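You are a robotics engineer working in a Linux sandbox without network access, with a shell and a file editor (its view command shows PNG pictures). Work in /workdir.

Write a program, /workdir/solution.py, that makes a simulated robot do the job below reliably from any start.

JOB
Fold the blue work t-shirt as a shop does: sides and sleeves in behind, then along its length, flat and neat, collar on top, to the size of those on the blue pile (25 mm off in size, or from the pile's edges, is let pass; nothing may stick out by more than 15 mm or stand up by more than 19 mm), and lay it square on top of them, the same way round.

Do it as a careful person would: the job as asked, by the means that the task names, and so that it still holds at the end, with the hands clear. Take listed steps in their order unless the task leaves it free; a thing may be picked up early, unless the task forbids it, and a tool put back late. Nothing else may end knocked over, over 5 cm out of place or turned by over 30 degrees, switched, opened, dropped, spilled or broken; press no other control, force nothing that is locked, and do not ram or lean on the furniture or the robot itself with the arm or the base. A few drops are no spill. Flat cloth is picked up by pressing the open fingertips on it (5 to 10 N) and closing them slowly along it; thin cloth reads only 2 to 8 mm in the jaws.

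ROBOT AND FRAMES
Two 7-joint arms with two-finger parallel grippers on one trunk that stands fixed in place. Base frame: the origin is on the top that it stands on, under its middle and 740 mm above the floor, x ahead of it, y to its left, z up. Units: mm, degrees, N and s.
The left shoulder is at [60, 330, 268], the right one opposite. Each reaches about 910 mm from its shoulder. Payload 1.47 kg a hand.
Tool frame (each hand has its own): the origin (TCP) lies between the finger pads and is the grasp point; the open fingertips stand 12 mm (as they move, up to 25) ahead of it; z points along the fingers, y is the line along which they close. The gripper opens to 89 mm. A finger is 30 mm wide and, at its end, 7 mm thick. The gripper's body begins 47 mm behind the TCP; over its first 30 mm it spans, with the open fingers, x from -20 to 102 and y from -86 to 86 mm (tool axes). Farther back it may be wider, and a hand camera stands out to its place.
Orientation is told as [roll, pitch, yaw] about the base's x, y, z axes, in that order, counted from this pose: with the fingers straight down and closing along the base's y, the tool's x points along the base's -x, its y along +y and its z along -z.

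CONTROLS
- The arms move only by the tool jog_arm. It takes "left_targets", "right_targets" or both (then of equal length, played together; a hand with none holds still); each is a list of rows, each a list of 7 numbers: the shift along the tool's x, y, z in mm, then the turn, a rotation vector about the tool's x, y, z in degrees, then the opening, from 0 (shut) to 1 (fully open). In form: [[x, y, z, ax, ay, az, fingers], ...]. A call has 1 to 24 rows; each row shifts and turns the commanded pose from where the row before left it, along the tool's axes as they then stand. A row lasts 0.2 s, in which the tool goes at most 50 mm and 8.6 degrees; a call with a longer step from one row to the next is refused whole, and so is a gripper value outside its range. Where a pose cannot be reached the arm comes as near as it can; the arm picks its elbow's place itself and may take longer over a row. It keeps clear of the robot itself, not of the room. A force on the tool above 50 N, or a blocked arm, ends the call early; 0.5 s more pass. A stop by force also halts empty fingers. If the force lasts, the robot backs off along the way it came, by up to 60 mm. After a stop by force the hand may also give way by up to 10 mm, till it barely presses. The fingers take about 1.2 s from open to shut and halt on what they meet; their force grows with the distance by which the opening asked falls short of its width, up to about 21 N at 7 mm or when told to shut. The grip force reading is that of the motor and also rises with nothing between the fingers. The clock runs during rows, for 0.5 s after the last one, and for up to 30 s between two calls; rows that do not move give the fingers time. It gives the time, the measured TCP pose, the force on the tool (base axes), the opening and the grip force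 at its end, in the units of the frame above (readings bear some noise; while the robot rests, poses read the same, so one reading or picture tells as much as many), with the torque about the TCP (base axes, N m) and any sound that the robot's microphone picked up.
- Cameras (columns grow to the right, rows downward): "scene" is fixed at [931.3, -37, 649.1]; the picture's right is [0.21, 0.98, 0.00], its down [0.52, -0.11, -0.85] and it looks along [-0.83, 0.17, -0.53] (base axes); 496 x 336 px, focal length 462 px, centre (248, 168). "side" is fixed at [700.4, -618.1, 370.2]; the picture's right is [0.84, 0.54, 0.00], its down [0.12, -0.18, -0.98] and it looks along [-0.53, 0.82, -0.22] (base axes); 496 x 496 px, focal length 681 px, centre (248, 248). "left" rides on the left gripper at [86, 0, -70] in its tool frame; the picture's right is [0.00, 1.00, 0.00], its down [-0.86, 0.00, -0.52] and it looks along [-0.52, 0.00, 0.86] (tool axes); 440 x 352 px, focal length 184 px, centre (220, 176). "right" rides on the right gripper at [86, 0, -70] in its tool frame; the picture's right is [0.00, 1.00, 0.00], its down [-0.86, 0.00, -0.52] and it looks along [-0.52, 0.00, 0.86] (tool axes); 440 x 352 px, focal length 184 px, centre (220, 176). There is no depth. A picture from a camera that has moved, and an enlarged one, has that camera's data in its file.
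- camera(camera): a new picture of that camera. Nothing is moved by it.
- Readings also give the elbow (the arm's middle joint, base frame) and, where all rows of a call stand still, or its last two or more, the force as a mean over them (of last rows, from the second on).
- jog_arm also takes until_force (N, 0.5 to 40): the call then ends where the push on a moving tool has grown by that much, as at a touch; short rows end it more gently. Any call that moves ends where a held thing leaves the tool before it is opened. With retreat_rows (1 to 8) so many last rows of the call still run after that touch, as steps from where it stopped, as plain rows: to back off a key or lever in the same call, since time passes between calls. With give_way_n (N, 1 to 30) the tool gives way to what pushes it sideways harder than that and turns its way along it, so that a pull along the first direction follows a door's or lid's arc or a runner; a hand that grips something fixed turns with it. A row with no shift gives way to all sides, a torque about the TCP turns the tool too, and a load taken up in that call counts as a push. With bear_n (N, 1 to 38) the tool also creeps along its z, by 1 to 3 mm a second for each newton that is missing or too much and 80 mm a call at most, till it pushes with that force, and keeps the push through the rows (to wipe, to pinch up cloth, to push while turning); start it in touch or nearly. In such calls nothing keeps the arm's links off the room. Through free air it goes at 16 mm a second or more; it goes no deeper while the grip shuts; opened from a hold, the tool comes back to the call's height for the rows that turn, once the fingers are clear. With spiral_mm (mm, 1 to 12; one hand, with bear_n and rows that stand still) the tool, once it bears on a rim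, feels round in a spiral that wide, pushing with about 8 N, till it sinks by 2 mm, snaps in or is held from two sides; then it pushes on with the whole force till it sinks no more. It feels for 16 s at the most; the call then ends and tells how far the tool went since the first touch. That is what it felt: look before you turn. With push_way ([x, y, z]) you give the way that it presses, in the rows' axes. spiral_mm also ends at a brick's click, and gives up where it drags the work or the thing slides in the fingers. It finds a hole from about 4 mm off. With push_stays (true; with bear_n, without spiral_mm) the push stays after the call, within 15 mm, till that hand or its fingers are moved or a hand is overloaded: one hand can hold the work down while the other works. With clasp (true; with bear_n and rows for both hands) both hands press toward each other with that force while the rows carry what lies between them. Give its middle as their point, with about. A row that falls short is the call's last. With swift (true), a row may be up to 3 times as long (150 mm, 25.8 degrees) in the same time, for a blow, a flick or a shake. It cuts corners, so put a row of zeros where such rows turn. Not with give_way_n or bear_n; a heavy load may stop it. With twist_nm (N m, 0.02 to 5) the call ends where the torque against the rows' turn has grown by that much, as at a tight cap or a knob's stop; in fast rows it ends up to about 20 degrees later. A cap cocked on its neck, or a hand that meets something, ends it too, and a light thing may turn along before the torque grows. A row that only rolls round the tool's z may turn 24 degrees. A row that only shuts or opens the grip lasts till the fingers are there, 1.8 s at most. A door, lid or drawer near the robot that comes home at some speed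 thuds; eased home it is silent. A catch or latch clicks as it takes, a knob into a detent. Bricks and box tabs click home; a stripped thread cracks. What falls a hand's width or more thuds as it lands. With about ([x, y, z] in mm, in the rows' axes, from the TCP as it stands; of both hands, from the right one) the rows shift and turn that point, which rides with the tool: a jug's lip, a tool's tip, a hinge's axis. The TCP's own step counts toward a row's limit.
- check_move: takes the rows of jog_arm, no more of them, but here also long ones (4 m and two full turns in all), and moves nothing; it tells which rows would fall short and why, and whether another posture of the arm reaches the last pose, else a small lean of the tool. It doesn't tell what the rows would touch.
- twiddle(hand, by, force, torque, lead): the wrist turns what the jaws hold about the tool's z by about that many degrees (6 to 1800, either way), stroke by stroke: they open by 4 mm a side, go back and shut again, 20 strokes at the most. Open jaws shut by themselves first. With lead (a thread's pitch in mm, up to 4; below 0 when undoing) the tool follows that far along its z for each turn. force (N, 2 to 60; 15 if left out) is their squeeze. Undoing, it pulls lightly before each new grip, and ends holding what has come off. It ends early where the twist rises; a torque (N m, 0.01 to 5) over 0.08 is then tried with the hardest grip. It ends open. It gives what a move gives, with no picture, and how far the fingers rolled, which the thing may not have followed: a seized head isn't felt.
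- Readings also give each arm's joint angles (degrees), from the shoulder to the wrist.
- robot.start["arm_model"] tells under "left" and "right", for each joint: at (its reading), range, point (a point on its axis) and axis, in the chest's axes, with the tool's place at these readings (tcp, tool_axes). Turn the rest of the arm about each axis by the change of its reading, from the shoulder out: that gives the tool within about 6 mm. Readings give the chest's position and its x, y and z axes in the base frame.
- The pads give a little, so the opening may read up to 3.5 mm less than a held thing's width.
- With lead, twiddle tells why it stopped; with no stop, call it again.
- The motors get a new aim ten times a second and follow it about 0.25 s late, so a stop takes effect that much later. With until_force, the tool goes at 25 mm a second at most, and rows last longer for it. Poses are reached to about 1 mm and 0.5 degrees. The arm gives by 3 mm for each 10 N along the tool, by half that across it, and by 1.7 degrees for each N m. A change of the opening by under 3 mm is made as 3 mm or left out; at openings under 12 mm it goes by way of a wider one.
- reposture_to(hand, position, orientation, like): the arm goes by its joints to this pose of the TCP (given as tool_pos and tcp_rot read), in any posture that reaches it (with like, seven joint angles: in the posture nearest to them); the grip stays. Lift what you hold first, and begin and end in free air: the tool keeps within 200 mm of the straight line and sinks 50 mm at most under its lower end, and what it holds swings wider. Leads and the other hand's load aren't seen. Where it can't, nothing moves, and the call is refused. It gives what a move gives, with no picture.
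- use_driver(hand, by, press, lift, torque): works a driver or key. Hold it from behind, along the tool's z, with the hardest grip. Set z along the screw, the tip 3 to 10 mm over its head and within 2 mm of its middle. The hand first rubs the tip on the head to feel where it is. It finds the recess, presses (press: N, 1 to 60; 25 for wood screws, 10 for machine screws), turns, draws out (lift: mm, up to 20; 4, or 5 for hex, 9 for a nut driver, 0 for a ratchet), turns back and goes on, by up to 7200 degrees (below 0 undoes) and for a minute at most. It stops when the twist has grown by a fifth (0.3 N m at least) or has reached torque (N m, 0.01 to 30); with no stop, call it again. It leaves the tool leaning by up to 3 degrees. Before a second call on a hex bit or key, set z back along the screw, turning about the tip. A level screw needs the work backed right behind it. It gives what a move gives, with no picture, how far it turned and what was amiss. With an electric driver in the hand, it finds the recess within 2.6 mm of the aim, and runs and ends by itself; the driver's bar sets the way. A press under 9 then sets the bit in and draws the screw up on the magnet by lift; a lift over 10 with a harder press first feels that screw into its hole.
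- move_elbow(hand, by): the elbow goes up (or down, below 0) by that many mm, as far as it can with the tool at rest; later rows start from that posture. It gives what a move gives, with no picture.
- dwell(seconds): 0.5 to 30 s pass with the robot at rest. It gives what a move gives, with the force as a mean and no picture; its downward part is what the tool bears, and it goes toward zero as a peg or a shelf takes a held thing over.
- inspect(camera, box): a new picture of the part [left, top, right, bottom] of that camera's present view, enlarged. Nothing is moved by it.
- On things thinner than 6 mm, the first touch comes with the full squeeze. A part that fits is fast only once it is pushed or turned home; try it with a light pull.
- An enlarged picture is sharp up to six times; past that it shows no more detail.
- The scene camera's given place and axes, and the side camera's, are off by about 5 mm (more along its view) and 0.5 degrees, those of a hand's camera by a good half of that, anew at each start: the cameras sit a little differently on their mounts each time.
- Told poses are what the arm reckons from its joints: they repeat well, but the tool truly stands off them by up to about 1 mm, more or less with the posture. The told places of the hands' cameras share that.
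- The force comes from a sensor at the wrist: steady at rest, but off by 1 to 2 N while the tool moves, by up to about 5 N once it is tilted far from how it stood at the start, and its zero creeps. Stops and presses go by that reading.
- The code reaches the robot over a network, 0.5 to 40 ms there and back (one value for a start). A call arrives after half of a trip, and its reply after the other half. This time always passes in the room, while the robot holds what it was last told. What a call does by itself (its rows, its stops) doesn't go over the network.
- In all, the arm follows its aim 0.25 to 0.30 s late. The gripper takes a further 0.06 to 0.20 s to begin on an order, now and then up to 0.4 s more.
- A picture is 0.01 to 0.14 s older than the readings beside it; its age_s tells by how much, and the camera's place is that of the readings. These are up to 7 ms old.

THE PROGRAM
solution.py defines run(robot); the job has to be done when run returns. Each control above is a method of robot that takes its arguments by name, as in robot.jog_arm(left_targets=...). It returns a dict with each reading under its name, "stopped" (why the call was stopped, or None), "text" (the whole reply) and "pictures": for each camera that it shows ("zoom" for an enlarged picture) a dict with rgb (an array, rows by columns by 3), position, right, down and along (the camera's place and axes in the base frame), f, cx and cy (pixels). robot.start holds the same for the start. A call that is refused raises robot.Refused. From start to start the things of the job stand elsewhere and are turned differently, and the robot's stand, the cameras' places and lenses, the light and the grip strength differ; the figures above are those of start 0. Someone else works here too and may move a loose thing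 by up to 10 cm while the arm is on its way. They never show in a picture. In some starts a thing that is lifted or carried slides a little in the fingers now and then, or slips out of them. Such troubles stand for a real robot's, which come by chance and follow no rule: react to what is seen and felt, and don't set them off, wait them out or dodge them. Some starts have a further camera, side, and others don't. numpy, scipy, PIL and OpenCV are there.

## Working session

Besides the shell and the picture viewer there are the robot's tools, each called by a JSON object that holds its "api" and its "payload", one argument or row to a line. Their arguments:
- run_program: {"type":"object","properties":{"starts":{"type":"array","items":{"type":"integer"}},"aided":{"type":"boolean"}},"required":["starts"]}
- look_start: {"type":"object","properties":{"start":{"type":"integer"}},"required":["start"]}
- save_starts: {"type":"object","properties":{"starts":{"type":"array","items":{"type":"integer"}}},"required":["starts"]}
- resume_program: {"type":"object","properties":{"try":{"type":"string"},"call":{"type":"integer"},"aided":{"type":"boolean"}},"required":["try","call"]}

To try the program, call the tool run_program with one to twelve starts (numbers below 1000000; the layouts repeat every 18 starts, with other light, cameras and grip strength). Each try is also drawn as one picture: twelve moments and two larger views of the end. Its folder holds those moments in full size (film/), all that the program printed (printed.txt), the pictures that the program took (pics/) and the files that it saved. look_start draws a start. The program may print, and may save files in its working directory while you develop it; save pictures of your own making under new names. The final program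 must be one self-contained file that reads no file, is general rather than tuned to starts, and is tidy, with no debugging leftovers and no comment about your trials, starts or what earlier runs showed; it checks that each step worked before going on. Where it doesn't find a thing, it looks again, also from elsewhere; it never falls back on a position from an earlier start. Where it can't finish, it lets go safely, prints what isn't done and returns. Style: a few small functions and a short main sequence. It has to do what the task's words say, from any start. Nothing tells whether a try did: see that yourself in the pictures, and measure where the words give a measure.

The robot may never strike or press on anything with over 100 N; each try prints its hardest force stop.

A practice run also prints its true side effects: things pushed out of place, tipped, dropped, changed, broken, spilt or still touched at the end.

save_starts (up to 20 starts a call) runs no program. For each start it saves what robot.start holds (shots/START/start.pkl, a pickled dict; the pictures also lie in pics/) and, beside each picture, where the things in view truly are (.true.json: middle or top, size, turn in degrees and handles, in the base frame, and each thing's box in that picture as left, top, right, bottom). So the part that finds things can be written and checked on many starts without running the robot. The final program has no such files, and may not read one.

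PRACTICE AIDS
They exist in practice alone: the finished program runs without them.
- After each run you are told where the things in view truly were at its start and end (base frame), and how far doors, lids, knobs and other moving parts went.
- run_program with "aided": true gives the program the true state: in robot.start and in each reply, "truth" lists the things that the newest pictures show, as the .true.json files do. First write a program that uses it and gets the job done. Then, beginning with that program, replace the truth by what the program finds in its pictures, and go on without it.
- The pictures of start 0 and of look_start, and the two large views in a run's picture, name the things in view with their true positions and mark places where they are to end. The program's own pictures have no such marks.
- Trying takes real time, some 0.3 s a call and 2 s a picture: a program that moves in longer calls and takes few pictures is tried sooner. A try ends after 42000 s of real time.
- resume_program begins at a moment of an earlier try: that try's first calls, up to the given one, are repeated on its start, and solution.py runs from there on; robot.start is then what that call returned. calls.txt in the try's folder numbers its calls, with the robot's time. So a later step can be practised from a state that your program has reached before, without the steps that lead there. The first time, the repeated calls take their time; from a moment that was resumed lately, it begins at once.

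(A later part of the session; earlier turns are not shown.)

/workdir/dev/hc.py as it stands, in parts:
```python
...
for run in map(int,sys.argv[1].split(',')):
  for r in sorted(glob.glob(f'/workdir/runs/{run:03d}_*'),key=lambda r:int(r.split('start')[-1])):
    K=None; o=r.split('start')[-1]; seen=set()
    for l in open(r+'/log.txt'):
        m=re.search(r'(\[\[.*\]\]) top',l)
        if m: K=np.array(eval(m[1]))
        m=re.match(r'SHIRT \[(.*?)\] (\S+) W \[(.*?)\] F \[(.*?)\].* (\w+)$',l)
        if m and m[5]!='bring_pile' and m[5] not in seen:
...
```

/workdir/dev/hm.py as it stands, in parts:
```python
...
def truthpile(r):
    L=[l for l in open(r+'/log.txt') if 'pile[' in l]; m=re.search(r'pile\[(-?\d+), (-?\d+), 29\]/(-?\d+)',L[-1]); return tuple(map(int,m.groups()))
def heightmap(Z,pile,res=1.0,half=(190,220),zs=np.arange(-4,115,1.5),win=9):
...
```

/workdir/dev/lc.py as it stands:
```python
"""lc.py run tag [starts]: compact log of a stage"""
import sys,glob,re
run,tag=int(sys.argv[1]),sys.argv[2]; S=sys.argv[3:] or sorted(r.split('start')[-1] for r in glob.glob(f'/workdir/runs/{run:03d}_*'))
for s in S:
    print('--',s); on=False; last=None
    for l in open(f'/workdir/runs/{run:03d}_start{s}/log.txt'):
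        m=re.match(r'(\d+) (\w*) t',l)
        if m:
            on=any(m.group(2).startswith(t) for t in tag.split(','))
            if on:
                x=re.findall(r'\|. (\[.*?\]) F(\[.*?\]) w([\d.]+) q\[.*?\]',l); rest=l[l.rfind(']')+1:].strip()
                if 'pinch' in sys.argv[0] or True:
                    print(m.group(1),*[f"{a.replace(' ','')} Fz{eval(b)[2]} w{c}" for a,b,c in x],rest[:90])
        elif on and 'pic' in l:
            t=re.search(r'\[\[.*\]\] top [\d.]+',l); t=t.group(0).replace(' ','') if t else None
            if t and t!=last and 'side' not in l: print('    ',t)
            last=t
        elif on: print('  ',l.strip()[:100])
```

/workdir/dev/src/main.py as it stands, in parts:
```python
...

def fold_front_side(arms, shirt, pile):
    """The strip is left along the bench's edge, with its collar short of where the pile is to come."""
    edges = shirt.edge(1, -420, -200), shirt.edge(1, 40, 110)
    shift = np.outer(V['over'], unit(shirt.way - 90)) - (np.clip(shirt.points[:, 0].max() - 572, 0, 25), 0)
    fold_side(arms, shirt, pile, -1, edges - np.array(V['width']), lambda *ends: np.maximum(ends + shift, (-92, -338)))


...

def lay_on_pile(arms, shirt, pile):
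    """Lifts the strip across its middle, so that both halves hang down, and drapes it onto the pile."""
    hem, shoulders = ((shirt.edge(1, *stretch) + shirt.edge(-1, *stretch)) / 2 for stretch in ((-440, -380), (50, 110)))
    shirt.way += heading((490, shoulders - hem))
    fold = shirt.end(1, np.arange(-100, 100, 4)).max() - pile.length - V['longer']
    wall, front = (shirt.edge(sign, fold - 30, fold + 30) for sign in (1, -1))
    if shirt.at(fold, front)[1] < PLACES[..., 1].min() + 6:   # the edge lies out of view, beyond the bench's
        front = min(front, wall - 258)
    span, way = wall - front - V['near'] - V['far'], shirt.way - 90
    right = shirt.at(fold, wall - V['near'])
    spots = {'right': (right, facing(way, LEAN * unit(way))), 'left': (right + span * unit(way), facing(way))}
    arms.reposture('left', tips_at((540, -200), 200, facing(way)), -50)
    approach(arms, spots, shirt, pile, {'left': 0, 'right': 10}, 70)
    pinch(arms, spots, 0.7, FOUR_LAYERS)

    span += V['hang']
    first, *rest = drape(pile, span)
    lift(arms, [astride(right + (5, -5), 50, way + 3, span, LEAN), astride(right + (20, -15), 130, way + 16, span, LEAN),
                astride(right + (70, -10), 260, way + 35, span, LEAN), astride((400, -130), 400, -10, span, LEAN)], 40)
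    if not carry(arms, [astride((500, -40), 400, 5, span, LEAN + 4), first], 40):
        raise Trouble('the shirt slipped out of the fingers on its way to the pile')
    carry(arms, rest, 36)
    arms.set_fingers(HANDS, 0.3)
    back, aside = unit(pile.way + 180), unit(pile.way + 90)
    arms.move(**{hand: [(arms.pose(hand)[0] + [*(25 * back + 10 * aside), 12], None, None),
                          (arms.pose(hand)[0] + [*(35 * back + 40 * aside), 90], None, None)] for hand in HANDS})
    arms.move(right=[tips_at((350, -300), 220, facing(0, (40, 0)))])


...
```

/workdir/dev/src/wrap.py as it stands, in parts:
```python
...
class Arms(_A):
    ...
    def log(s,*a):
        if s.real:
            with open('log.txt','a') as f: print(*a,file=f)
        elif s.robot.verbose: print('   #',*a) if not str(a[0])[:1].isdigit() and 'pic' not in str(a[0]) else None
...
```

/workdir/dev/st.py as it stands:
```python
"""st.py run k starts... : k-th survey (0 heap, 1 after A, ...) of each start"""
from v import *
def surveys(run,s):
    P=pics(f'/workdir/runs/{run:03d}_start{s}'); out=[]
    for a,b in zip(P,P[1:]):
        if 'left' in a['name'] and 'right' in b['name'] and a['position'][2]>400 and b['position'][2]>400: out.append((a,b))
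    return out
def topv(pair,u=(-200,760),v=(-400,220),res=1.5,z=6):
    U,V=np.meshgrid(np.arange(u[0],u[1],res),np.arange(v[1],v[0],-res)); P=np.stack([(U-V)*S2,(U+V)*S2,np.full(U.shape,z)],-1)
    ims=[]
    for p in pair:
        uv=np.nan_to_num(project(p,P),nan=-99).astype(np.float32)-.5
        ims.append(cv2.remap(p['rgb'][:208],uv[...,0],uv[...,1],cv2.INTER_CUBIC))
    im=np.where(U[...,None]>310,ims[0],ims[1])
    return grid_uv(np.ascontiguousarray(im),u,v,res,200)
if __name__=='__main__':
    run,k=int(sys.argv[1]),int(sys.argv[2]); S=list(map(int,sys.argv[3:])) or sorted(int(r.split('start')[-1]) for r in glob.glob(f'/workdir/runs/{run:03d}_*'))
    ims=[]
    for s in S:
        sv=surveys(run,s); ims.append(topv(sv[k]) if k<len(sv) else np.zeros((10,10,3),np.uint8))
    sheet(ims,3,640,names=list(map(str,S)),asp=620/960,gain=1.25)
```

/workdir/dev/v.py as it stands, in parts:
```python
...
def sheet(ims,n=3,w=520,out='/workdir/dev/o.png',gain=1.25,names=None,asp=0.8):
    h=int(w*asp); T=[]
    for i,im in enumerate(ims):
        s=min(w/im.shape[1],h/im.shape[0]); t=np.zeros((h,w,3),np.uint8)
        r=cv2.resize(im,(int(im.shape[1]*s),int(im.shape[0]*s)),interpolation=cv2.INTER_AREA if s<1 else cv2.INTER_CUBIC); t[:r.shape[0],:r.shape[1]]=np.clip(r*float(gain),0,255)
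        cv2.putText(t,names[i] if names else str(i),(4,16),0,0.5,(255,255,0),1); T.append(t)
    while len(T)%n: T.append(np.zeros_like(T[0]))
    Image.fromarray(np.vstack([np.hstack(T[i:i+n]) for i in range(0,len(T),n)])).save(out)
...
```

View /workdir/dev/o.png

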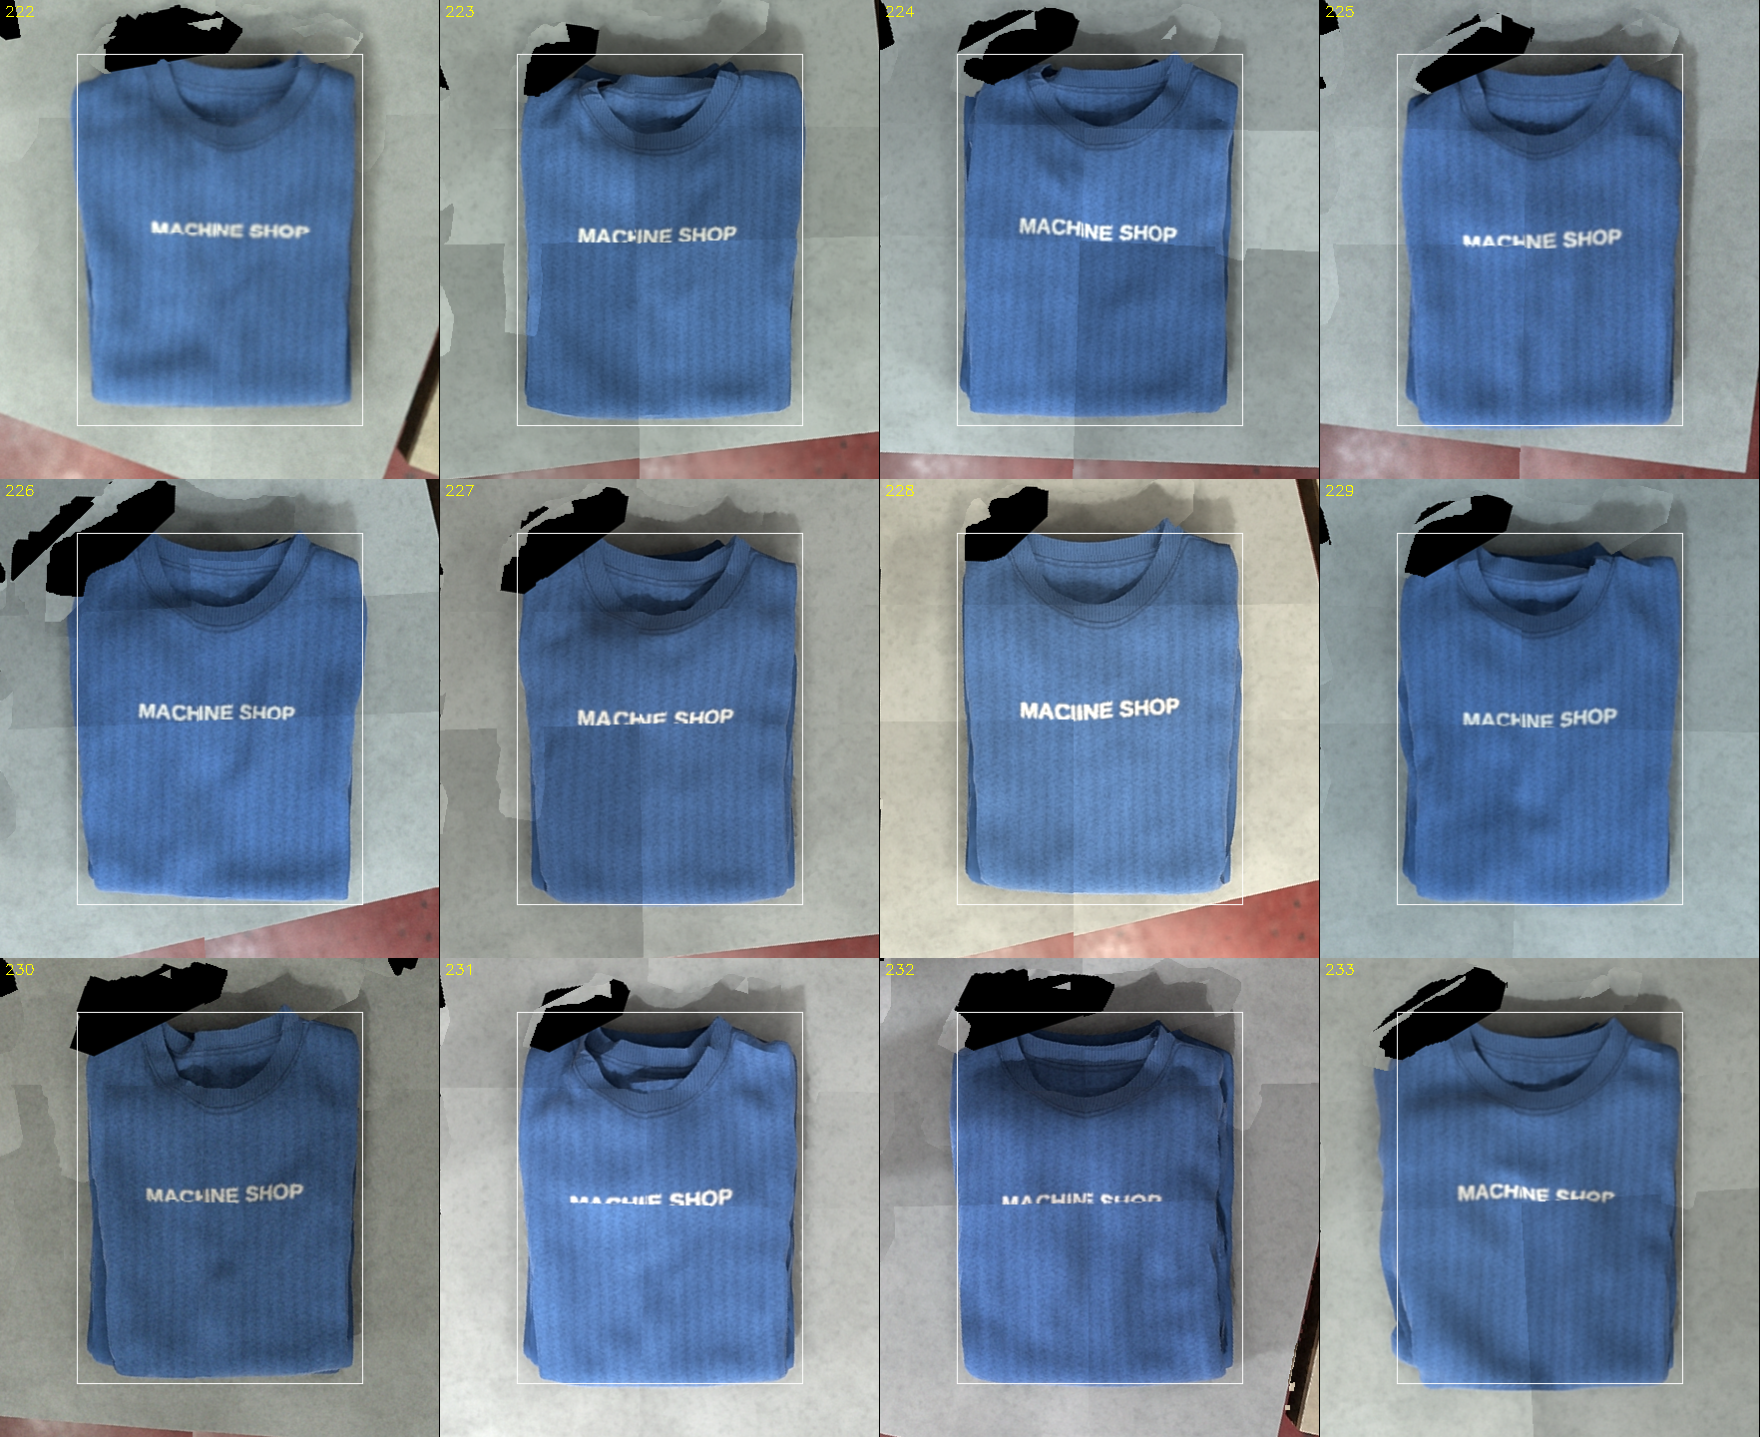

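```bash
cd /workdir/dev; cat > bc.py <<'EOF'
"""bc.py runs: how the edges move in C"""
import sys,glob,re,numpy as np
for run in map(int,sys.argv[1].split(',')):
  for r in sorted(glob.glob(f'/workdir/runs/{run:03d}_*'),key=lambda r:int(r.split('start')[-1])):
    D={};pin=rel=None;K=None
    for l in open(r+'/log.txt'):
        m=re.search(r'(\[\[.*\]\]) top',l)
        if m: K=np.array(eval(m[1]))
        m=re.match(r'SHIRT \[(.*?)\] (\S+) W \[(.*?)\] F \[(.*?)\].* (\w+)$',l)
        if m: D.setdefault(m[5],(np.array(m[1].split(),float),float(m[2]),np.array(m[3].split(),float),np.array(m[4].split(),float),K))
        m=re.search(r'fold_front_side .*\|l (\[.*?\]).* w([\d.]+) .*\|r (\[.*?\]).* w([\d.]+) ',l)
        if m and float(m[2])<12 and float(m[4])<12 and eval(m[1])[2]<15:
            if pin is None: pin=eval(m[1]),eval(m[3])
            rel=eval(m[1]),eval(m[3])
    try:
        (c,a,W,F,K),(c2,a2,W2,F2,K2)=D['fold_front_side'],D['lay_on_pile']
        n=np.array([-np.sin(np.radians(a)),np.cos(np.radians(a))])
        print(r.split('start')[-1],f"B way {a:.1f} W{W[[0,2,4,5]].astype(int)} pin {(pin[0][:2]-c)@n:.0f} drag {pin[0][1]-rel[0][1]},{pin[1][1]-rel[1][1]} print {c[1]-c2[1]:.0f} way {a2:.1f} | dW {(W2-W)[[0,2,4,5]].astype(int)} W{W2[5]:.0f} F{F2[4]:.0f},{F2[5]:.0f} width {W2[5]-F2[5]:.0f} | wall slv B {(K[3,:2]-c)@n:.0f} neck {(K[4,:2]-c)@n:.0f}")
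    except Exception as e: print(r,repr(e))
EOF
python3 bc.py 25,26; python3 hm.py 26 end | cut -c1-40
```

```text
210 B way 5.3 W[130 115 130 130] pin -122 drag 48,21 print 68 way 1.2 | dW [ 4 28  6  3] W133 F-112,-119 width 252 | wall slv B -30 neck 4
211 B way 2.7 W[105 106 115 116] pin -136 drag 47,34 print 54 way 0.4 | dW [ 1 12  1  4] W120 F-130,-130 width 250 | wall slv B -65 neck -18
212 B way 3.4 W[114 107 121 127] pin -129 drag 46,30 print 46 way 1.0 | dW [ 0 21  1 -4] W123 F-122,-125 width 248 | wall slv B -75 neck -7
213 B way 4.4 W[109 104 115 116] pin -135 drag 49,31 print 54 way 4.6 | dW [ 5 16 -2 -4] W112 F-136,-137 width 249 | wall slv B -93 neck -7
214 B way 2.4 W[107 114 120 133] pin -125 drag 48,34 print 42 way 0.9 | dW [  5  14  -6 -20] W113 F-140,-147 width 260 | wall slv B -29 neck -3
215 B way 4.4 W[110 106 114 115] pin -136 drag 47,30 print 57 way 4.5 | dW [11 20  1 -1] W114 F-140,-141 width 255 | wall slv B -71 neck -0
216 B way 2.6 W[110 110 126 133] pin -121 drag 47,24 print 43 way 0.2 | dW [  1  20  -5 -12] W121 F-115,-123 width 244 | wall slv B 4 neck -4
217 B way 3.5 W[106 104 117 121] pin -134 drag 46,29 print 76 way 0.6 | dW [25 37  9  1] W122 F-118,-116 width 238 | wall slv B -76 neck 2
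218 B way 3.1 W[104  98 117 125] pin -129 drag 47,28 print 49 way 0.1 | dW [ -3  18  -5 -15] W110 F-132,-134 width 244 | wall slv B -26 neck 9
219 B way 1.4 W[108 105 126 132] pin -122 drag 48,35 print 64 way 0.5 | dW [ 20  31  -2 -12] W120 F-114,-120 width 240 | wall slv B -53 neck 15
220 B way 4.6 W[115 107 120 117] pin -132 drag 45,29 print 50 way 2.0 | dW [-4 12 -2 -5] W112 F-126,-127 width 239 | wall slv B -42 neck -9
221 B way 4.2 W[111 111 116 120] pin -131 drag 48,25 print 56 way 2.4 | dW [ 1 12  2 -2] W118 F-134,-137 width 255 | wall slv B -90 neck -0
222 B way -0.5 W[ 89  79 133 144] pin -110 drag 48,26 print 39 way 4.2 | dW [ 27  38  -7 -17] W127 F-115,-120 width 247 | wall slv B 3 neck 17
223 B way 3.8 W[121 120 122 123] pin -128 drag 47,35 print 44 way 3.3 | dW [ 2  8 -1 -7] W116 F-127,-135 width 251 | wall slv B -71 neck 10
224 B way 1.8 W[103  96 129 135] pin -120 drag 49,29 print 48 way 2.9 | dW [21 34 -2 -9] W126 F-119,-129 width 255 | wall slv B -48 neck 10
225 B way 4.9 W[120 121 127 111] pin -133 drag 46,34 print 56 way 3.9 | dW [ 7 11  3  8] W119 F-123,-136 width 255 | wall slv B -35 neck -2
226 B way 3.3 W[109 103 131 131] pin -121 drag 49,30 print 51 way 2.6 | dW [15 25 -3 -4] W127 F-134,-139 width 266 | wall slv B -81 neck 11
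227 B way 4.0 W[123 109 128 125] pin -125 drag 47,24 print 63 way 0.0 | dW [-2 22 -3 -6] W119 F-115,-121 width 240 | wall slv B -68 neck 10
228 B way 2.8 W[115 104 122 132] pin -125 drag 46,31 print 44 way 3.7 | dW [  4  19 -12 -25] W107 F-127,-133 width 240 | wall slv B -40 neck 13
229 B way 2.1 W[105 103 123 127] pin -129 drag 47,35 print 52 way 1.6 | dW [ 12  20  -6 -12] W115 F-131,-143 width 258 | wall slv B -69 neck 18
230 B way 2.3 W[107 102 116 127] pin -132 drag 46,35 print 45 way 6.2 | dW [  9  18  -5 -16] W111 F-127,-140 width 251 | wall slv B -49 neck 10
231 B way 2.1 W[111 110 118 128] pin -129 drag 48,35 print 57 way 0.0 | dW [ -1   6  -6 -12] W116 F-134,-142 width 258 | wall slv B -83 neck 21
232 B way 0.8 W[104  94 125 134] pin -121 drag 47,35 print 46 way 0.1 | dW [  5  22  -7 -14] W120 F-132,-134 width 254 | wall slv B -27 neck 19
233 B way 1.0 W[111  94 133 151] pin -112 drag 47,30 print 38 way 3.7 | dW [ 27  46   8 -15] W136 F-128,-140 width 276 | wall slv B -4 neck 34
26/222 end top 34 med 17 p99 26  (-59,11
26/223 end top 34 med 16 p99 26  (-51,11
26/224 end top 34 med 18 p99 28  (-30,11
26/225 end top 34 med 20 p99 30  (-37,99
26/226 end top 30 med 18 p99 28  (-62,10
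26/227 end top 46 med 28 p99 47  (-46,89
26/228 end top 37 med 20 p99 34  (-78,12
26/229 end top 34 med 18 p99 29  (-91,12
26/230 end top 34 med 20 p99 29  (-48,11
26/231 end top 37 med 26 p99 41  (-38,88
26/232 end top 45 med 26 p99 44  (-51,92
26/233 end top 39 med 20 p99 36  (-66,96
```

View /workdir/dev/o.png

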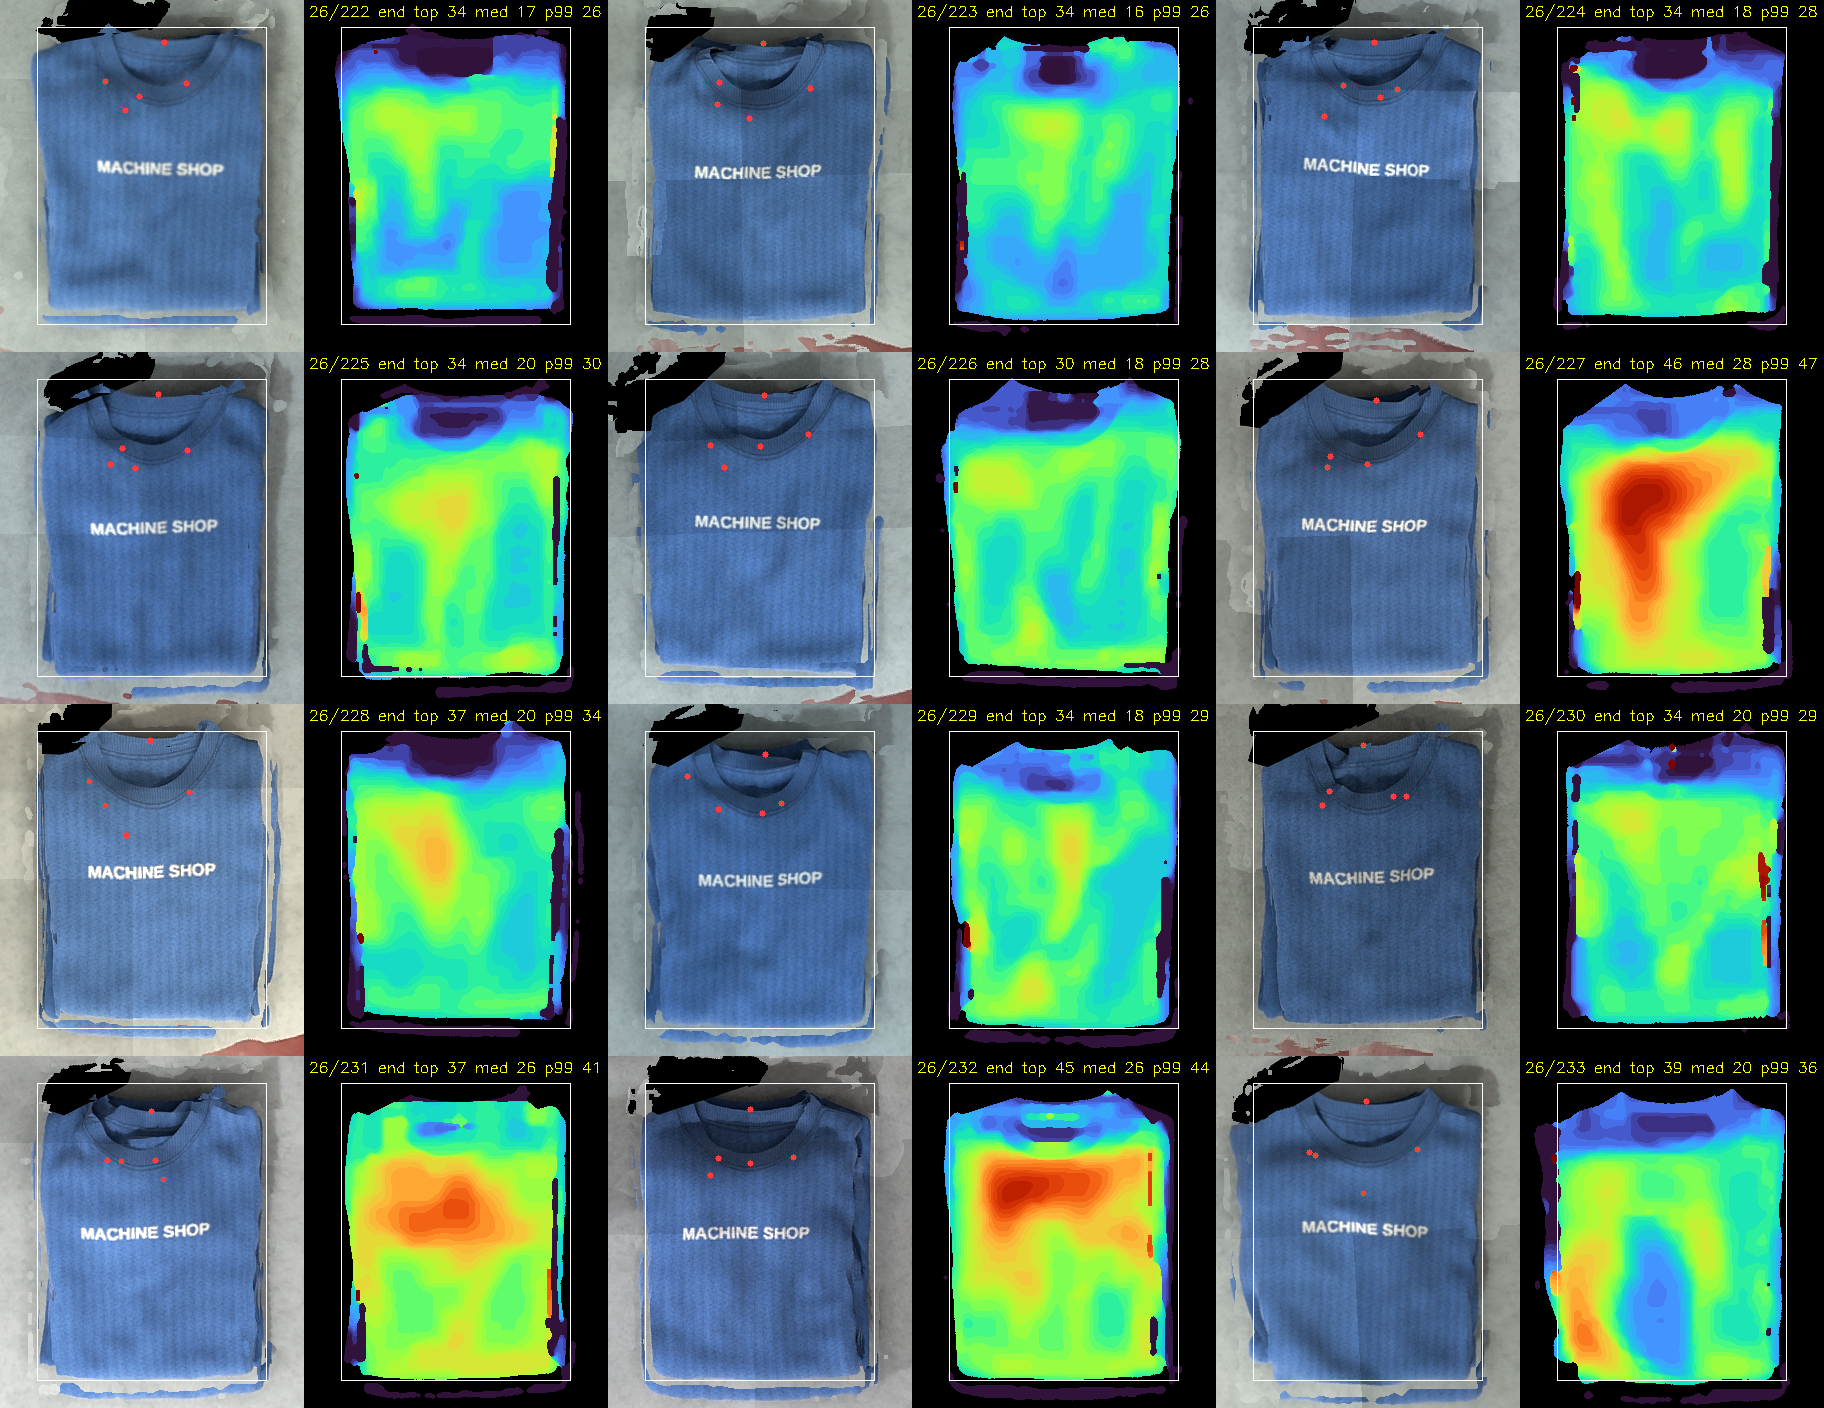

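```bash
cd /workdir/dev; python3 - <<'EOF'
from st import *
import re
ims=[];names=[]
for s in (233,222,223,226):
    sv=surveys(26,s); n=[l.split()[-1] for l in open(f'/workdir/runs/026_start{s}/log.txt') if l.startswith('SHIRT')]
    k=len(sv)-len(n)
    for j in range(3): ims.append(topv(sv[k+j],u=(-160,660),v=(-380,160),res=1.3)); names.append(f'{s} {n[j]}')
sheet(ims,3,600,names=names,asp=540/820,gain=1.35)
EOF
for s in 233 222 223 226; do grep -h "SHIRT.*wall_side" ../runs/026_start$s/log.txt | sed 's/  */ /g'| cut -c1-70; python3 lc.py 26 fold_wall $s | cut -c1-110 | tail -n +4; done
```

```text
SHIRT [ 409. -214.] 11.6 W [265. 257. 251. 245. 308. 196.] F [ -53. -8
     [[-86,-40,7],[-23,-387,-133],[467,-394,-196],[395,114,4],[570,-206,2]]top42.0
31 [516,-89,5] Fz0.1 w39.9 [-47,-161,7] Fz0.1 w40.3 
32 [518,-91,3] Fz9.2 w4.2 [-45,-159,4] Fz8.8 w4.2 
33 [566,-338,299] Fz-0.6 w3.4 [-22,-327,220] Fz-0.7 w4.2 
34 [484,-26,6] Fz2.6 w3.4 [-85,-68,8] Fz0.6 w4.2 
35 [485,-26,6] Fz2.8 w27.4 [-85,-69,8] Fz0.1 w27.0 
36 [485,-14,98] Fz0.1 w27.0 [-82,-70,103] Fz0.0 w27.0 
SHIRT [ 422. -207.] 10.1 W [219. 243. 237. 240. 313. 169.] F [ -72. -8
     [[-50,-37,2],[-23,-392,-120],[468,-399,-202],[397,112,13],[576,-214,2]]top38.0
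31 [522,-88,5] Fz0.3 w39.9 [-31,-159,6] Fz-0.6 w39.9 
32 [524,-89,2] Fz8.8 w4.4 [-30,-158,3] Fz8.8 w2.3 
33 [524,-89,2] Fz9.0 w4.4 [-29,-158,3] Fz2.7 w22.1 
34 [524,-89,2] Fz9.2 w4.4 [-34,-160,3] Fz0.0 w49.1 
35 [524,-89,2] Fz8.7 w4.4 [-32,-158,3] Fz15.5 w4.0 
36 [578,-336,299] Fz-0.9 w4.0 [-7,-337,229] Fz-0.6 w4.0 
37 [477,-25,7] Fz0.3 w4.0 [-85,-69,7] Fz0.6 w3.6 
38 [477,-26,7] Fz1.1 w26.9 [-85,-69,6] Fz-0.1 w26.5 
39 [478,-13,99] Fz-0.4 w27.3 [-82,-69,102] Fz-0.1 w26.5 
SHIRT [ 423. -212.] 9.1 W [243. 247. 243. 240. 318. 194.] F [ -74. -94
     [[-72,-41,9],[-16,-389,-138],[486,-395,-196],[396,112,12],[583,-204,2]]top41.0
31 [537,-93,5] Fz0.0 w40.0 [-46,-152,8] Fz0.2 w40.0 
32 [538,-95,2] Fz11.1 w4.1 [-45,-150,3] Fz11.0 w3.7 
33 [583,-342,299] Fz-0.7 w4.1 [-27,-325,225] Fz-0.2 w3.7 
34 [504,-24,8] Fz0.9 w4.1 [-86,-69,8] Fz1.4 w3.7 
35 [504,-23,7] Fz0.2 w26.6 [-86,-69,8] Fz0.4 w26.6 
36 [505,-11,100] Fz0.3 w26.6 [-84,-69,102] Fz-0.4 w26.6 
SHIRT [ 420. -222.] 6.6 W [229. 237. 234. 297. 328. 201.] F [ -82. -98
     [[-75,-42,2],[-28,-386,-134],[470,-389,-212],[411,114,2],[585,-224,2]]top35.0
42 [543,-107,6] Fz0.0 w40.0 [-45,-153,7] Fz0.3 w39.5 
43 [545,-109,1] Fz8.5 w3.5 [-44,-152,4] Fz9.1 w4.5 
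44 [586,-357,298] Fz-0.8 w3.5 [-28,-331,231] Fz-0.1 w4.0 
45 [507,-24,6] Fz0.4 w3.5 [-86,-71,6] Fz1.8 w4.0 
46 [507,-24,7] Fz-0.2 w26.5 [-86,-71,6] Fz0.9 w27.2 
47 [508,-12,100] Fz-0.2 w26.5 [-83,-71,101] Fz0.1 w27.2 
```

View /workdir/dev/o.png

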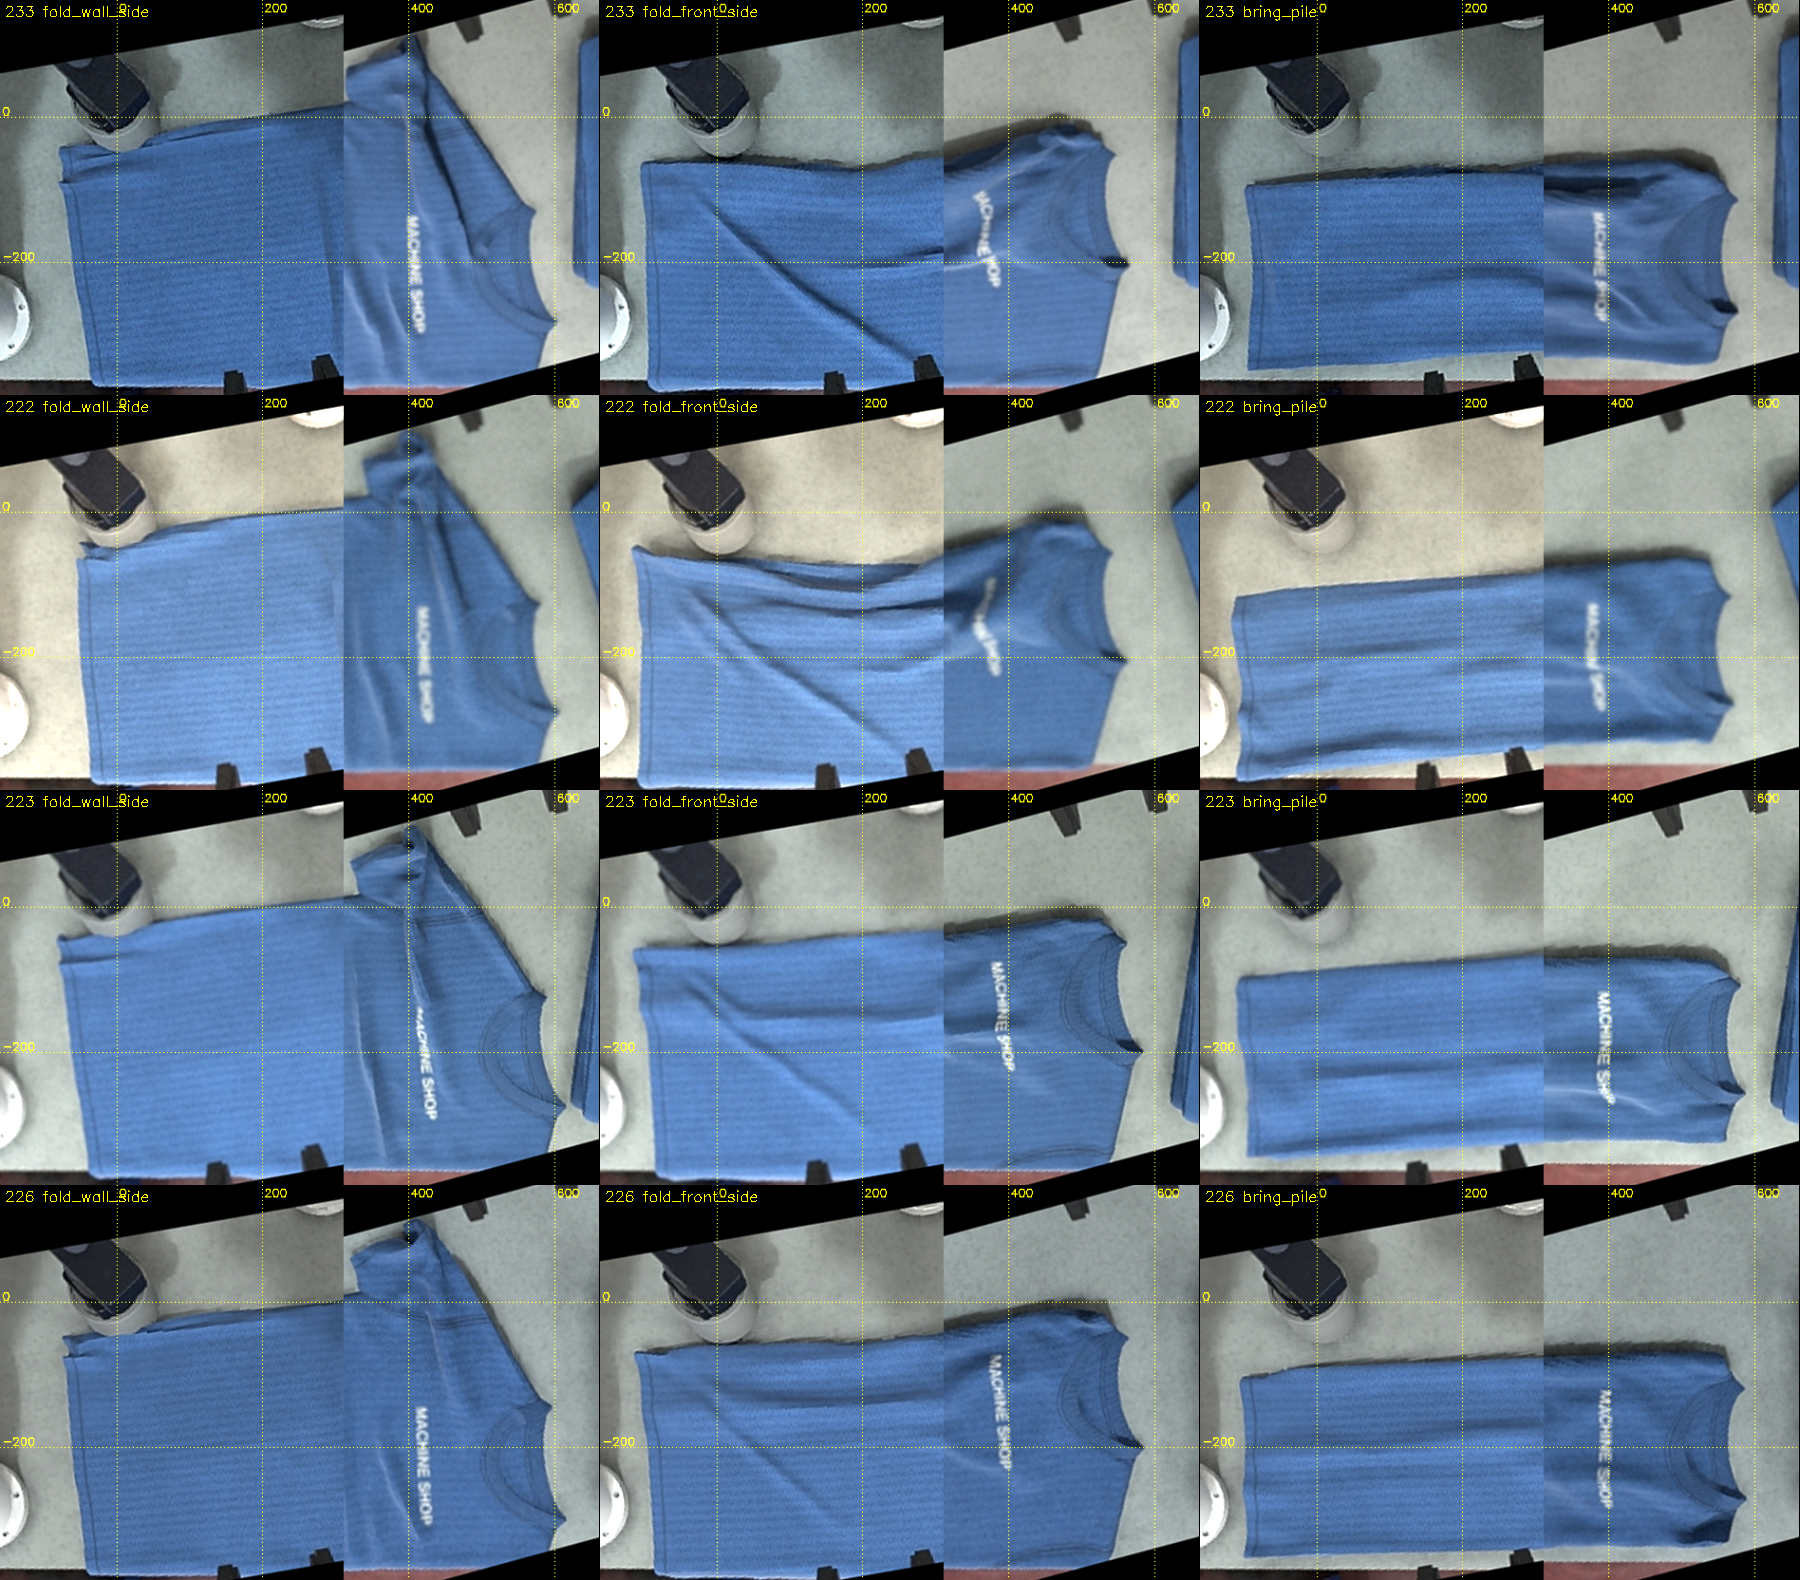

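```bash
cd /workdir/dev; cat > tn.py <<'EOF'
"""tn.py runs: tension of the fold line at the top of the lift against span, and the sag after B"""
import sys,glob,re,numpy as np
R=[]
for run in map(int,sys.argv[1].split(',')):
  for r in sorted(glob.glob(f'/workdir/runs/{run:03d}_*'),key=lambda r:int(r.split('start')[-1])):
    o={};sag=None;K=None
    for l in open(r+'/log.txt'):
        m=re.search(r'(\[\[.*\]\]) top',l)
        if m: K=np.array(eval(m[1]))
        m=re.match(r'SHIRT \[(.*?)\] (\S+) W \[(.*?)\] F \[(.*?)\].* fold_front_side$',l)
        if m: W=np.array(m[3].split(),float); sag=W[0]+(W[5]-W[0])*.49-W[2]; slv=K[3,1]-float(m[1].split()[1])
        m=re.search(r'(fold_\w+_side) .*\|l (\[.*?\]) F(\[.*?\]) w([\d.]+) .*\|r (\[.*?\]) F(\[.*?\]) w([\d.]+) ',l)
        if m and float(m[4])<12 and float(m[7])<12:
            L,Fl,Rr,Fr=(np.array(eval(m[i]),float) for i in (2,3,5,6)); d=np.linalg.norm(L-Rr); e=(L-Rr)/d
            q=o.setdefault(m[1],[]); 
            if L[2]>200: q+=[d,(Fr-Fl)@e/2,float(m[4]),float(m[7])]
            elif len(q)<2: q[:]=[d]
    if sag is not None and len(o.get('fold_front_side',[]))>3: R.append((o['fold_wall_side'],o['fold_front_side'],sag,slv,r.split('start')[-1]))
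for b,c,sag,slv,s in sorted(R): print(s,f"B span {b[0]:.0f} pulled {b[1]:.0f} T {b[2]:.1f} w {b[3]},{b[4]} sag {sag:.0f} sleeve {slv:.0f} | C span {c[0]:.0f} pulled {c[1]:.0f} T {c[2]:.1f} w {c[3]},{c[4]}")
EOF
python3 tn.py 25,26
```

```text
220 B span 557 pulled 588 T 0.7 w 3.6,3.9 sag 9 sleeve -39 | C span 556 pulled 581 T 1.5 w 3.9,3.6
211 B span 559 pulled 589 T 0.6 w 4.4,3.5 sag 4 sleeve -60 | C span 572 pulled 598 T 1.8 w 3.3,3.5
222 B span 560 pulled 589 T 0.3 w 4.0,4.0 sag 37 sleeve 2 | C span 589 pulled 617 T 1.2 w 3.6,4.0
225 B span 563 pulled 593 T 1.0 w 6.1,4.2 sag -5 sleeve -29 | C span 613 pulled 638 T 1.4 w 3.4,3.4
215 B span 565 pulled 594 T 0.6 w 3.4,4.2 sag 6 sleeve -65 | C span 532 pulled 560 T 1.8 w 3.4,4.2
233 B span 567 pulled 593 T 0.2 w 3.4,4.2 sag 37 sleeve -3 | C span 594 pulled 623 T 1.5 w 4.6,4.2
216 B span 570 pulled 602 T 0.5 w 3.7,4.1 sag 11 sleeve 7 | C span 604 pulled 631 T 1.4 w 4.4,3.3
214 B span 572 pulled 606 T 0.5 w 4.0,3.2 sag 6 sleeve -24 | C span 597 pulled 628 T 1.6 w 2.9,4.0
213 B span 572 pulled 596 T 0.5 w 3.6,4.0 sag 8 sleeve -87 | C span 565 pulled 593 T 1.5 w 4.0,3.6
219 B span 574 pulled 606 T 0.6 w 3.6,3.6 sag 15 sleeve -50 | C span 593 pulled 625 T 1.2 w 3.6,3.6
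230 B span 574 pulled 603 T 0.5 w 3.6,4.0 sag 15 sleeve -46 | C span 601 pulled 627 T 1.3 w 4.3,3.6
227 B span 575 pulled 604 T 0.4 w 3.6,4.4 sag 15 sleeve -64 | C span 601 pulled 630 T 1.2 w 3.6,4.0
228 B span 582 pulled 613 T 0.0 w 3.6,3.6 sag 19 sleeve -37 | C span 609 pulled 636 T 1.2 w 3.6,3.3
223 B span 586 pulled 615 T 0.6 w 4.1,3.7 sag 2 sleeve -67 | C span 605 pulled 631 T 1.7 w 3.3,3.7
232 B span 588 pulled 614 T 0.5 w 4.0,4.4 sag 25 sleeve -26 | C span 605 pulled 634 T 1.4 w 3.6,4.0
224 B span 589 pulled 618 T 0.7 w 3.6,4.0 sag 23 sleeve -45 | C span 606 pulled 633 T 1.6 w 3.6,3.6
226 B span 591 pulled 618 T 0.6 w 3.5,4.0 sag 17 sleeve -77 | C span 607 pulled 638 T 1.8 w 3.5,3.5
210 B span 591 pulled 621 T 0.7 w 3.6,3.6 sag 15 sleeve -23 | C span 619 pulled 648 T 1.9 w 4.0,3.6
212 B span 592 pulled 617 T 0.7 w 3.5,4.1 sag 13 sleeve -70 | C span 600 pulled 630 T 1.9 w 2.9,3.5
217 B span 593 pulled 622 T 0.6 w 4.0,3.6 sag 9 sleeve -71 | C span 612 pulled 640 T 1.8 w 4.0,4.0
218 B span 595 pulled 624 T 0.7 w 4.0,3.6 sag 16 sleeve -22 | C span 585 pulled 614 T 1.8 w 3.2,3.6
221 B span 595 pulled 621 T 0.7 w 3.6,3.6 sag 4 sleeve -84 | C span 609 pulled 638 T 1.9 w 3.6,4.4
231 B span 597 pulled 625 T 0.9 w 4.8,3.6 sag 9 sleeve -81 | C span 613 pulled 639 T 1.2 w 3.2,3.6
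229 B span 598 pulled 627 T 0.9 w 4.1,4.1 sag 13 sleeve -67 | C span 606 pulled 633 T 1.8 w 3.7,3.3
```

```bash
cd /workdir/dev; python3 - <<'EOF'
import glob,re,numpy as np
A=[]
for r in sorted(glob.glob('/workdir/runs/02[456]_*')):
    t=[]
    for l in open(r+'/log.txt'):
        m=re.search(r'(fold_\w+_side) .*\|l (\[.*?\]) F(\[.*?\]) w([\d.]+) .*\|r (\[.*?\]) F(\[.*?\]) w([\d.]+) ',l)
        if m:
            L,Fl,Rr,Fr=(np.array(eval(m[i]),float) for i in (2,3,5,6)); e=(L-Rr)/np.linalg.norm(L-Rr)
            if float(m[4])>20 and 90<L[2]<125 and 90<Rr[2]<125: t.append((Fr-Fl)@e/2)
    A.append((np.mean(t),np.std(t,ddof=1)))
A=np.array(A); print('bias',A[:,0].mean(),A[:,0].std(),'range',A[:,0].min(),A[:,0].max(),'noise',np.sqrt((A[:,1]**2).mean()))
EOF
```

```text
bias -0.023771743809104 0.12764856636370722 range -0.31201824971006753 0.24000952813106485 noise 0.19341980788970506
```

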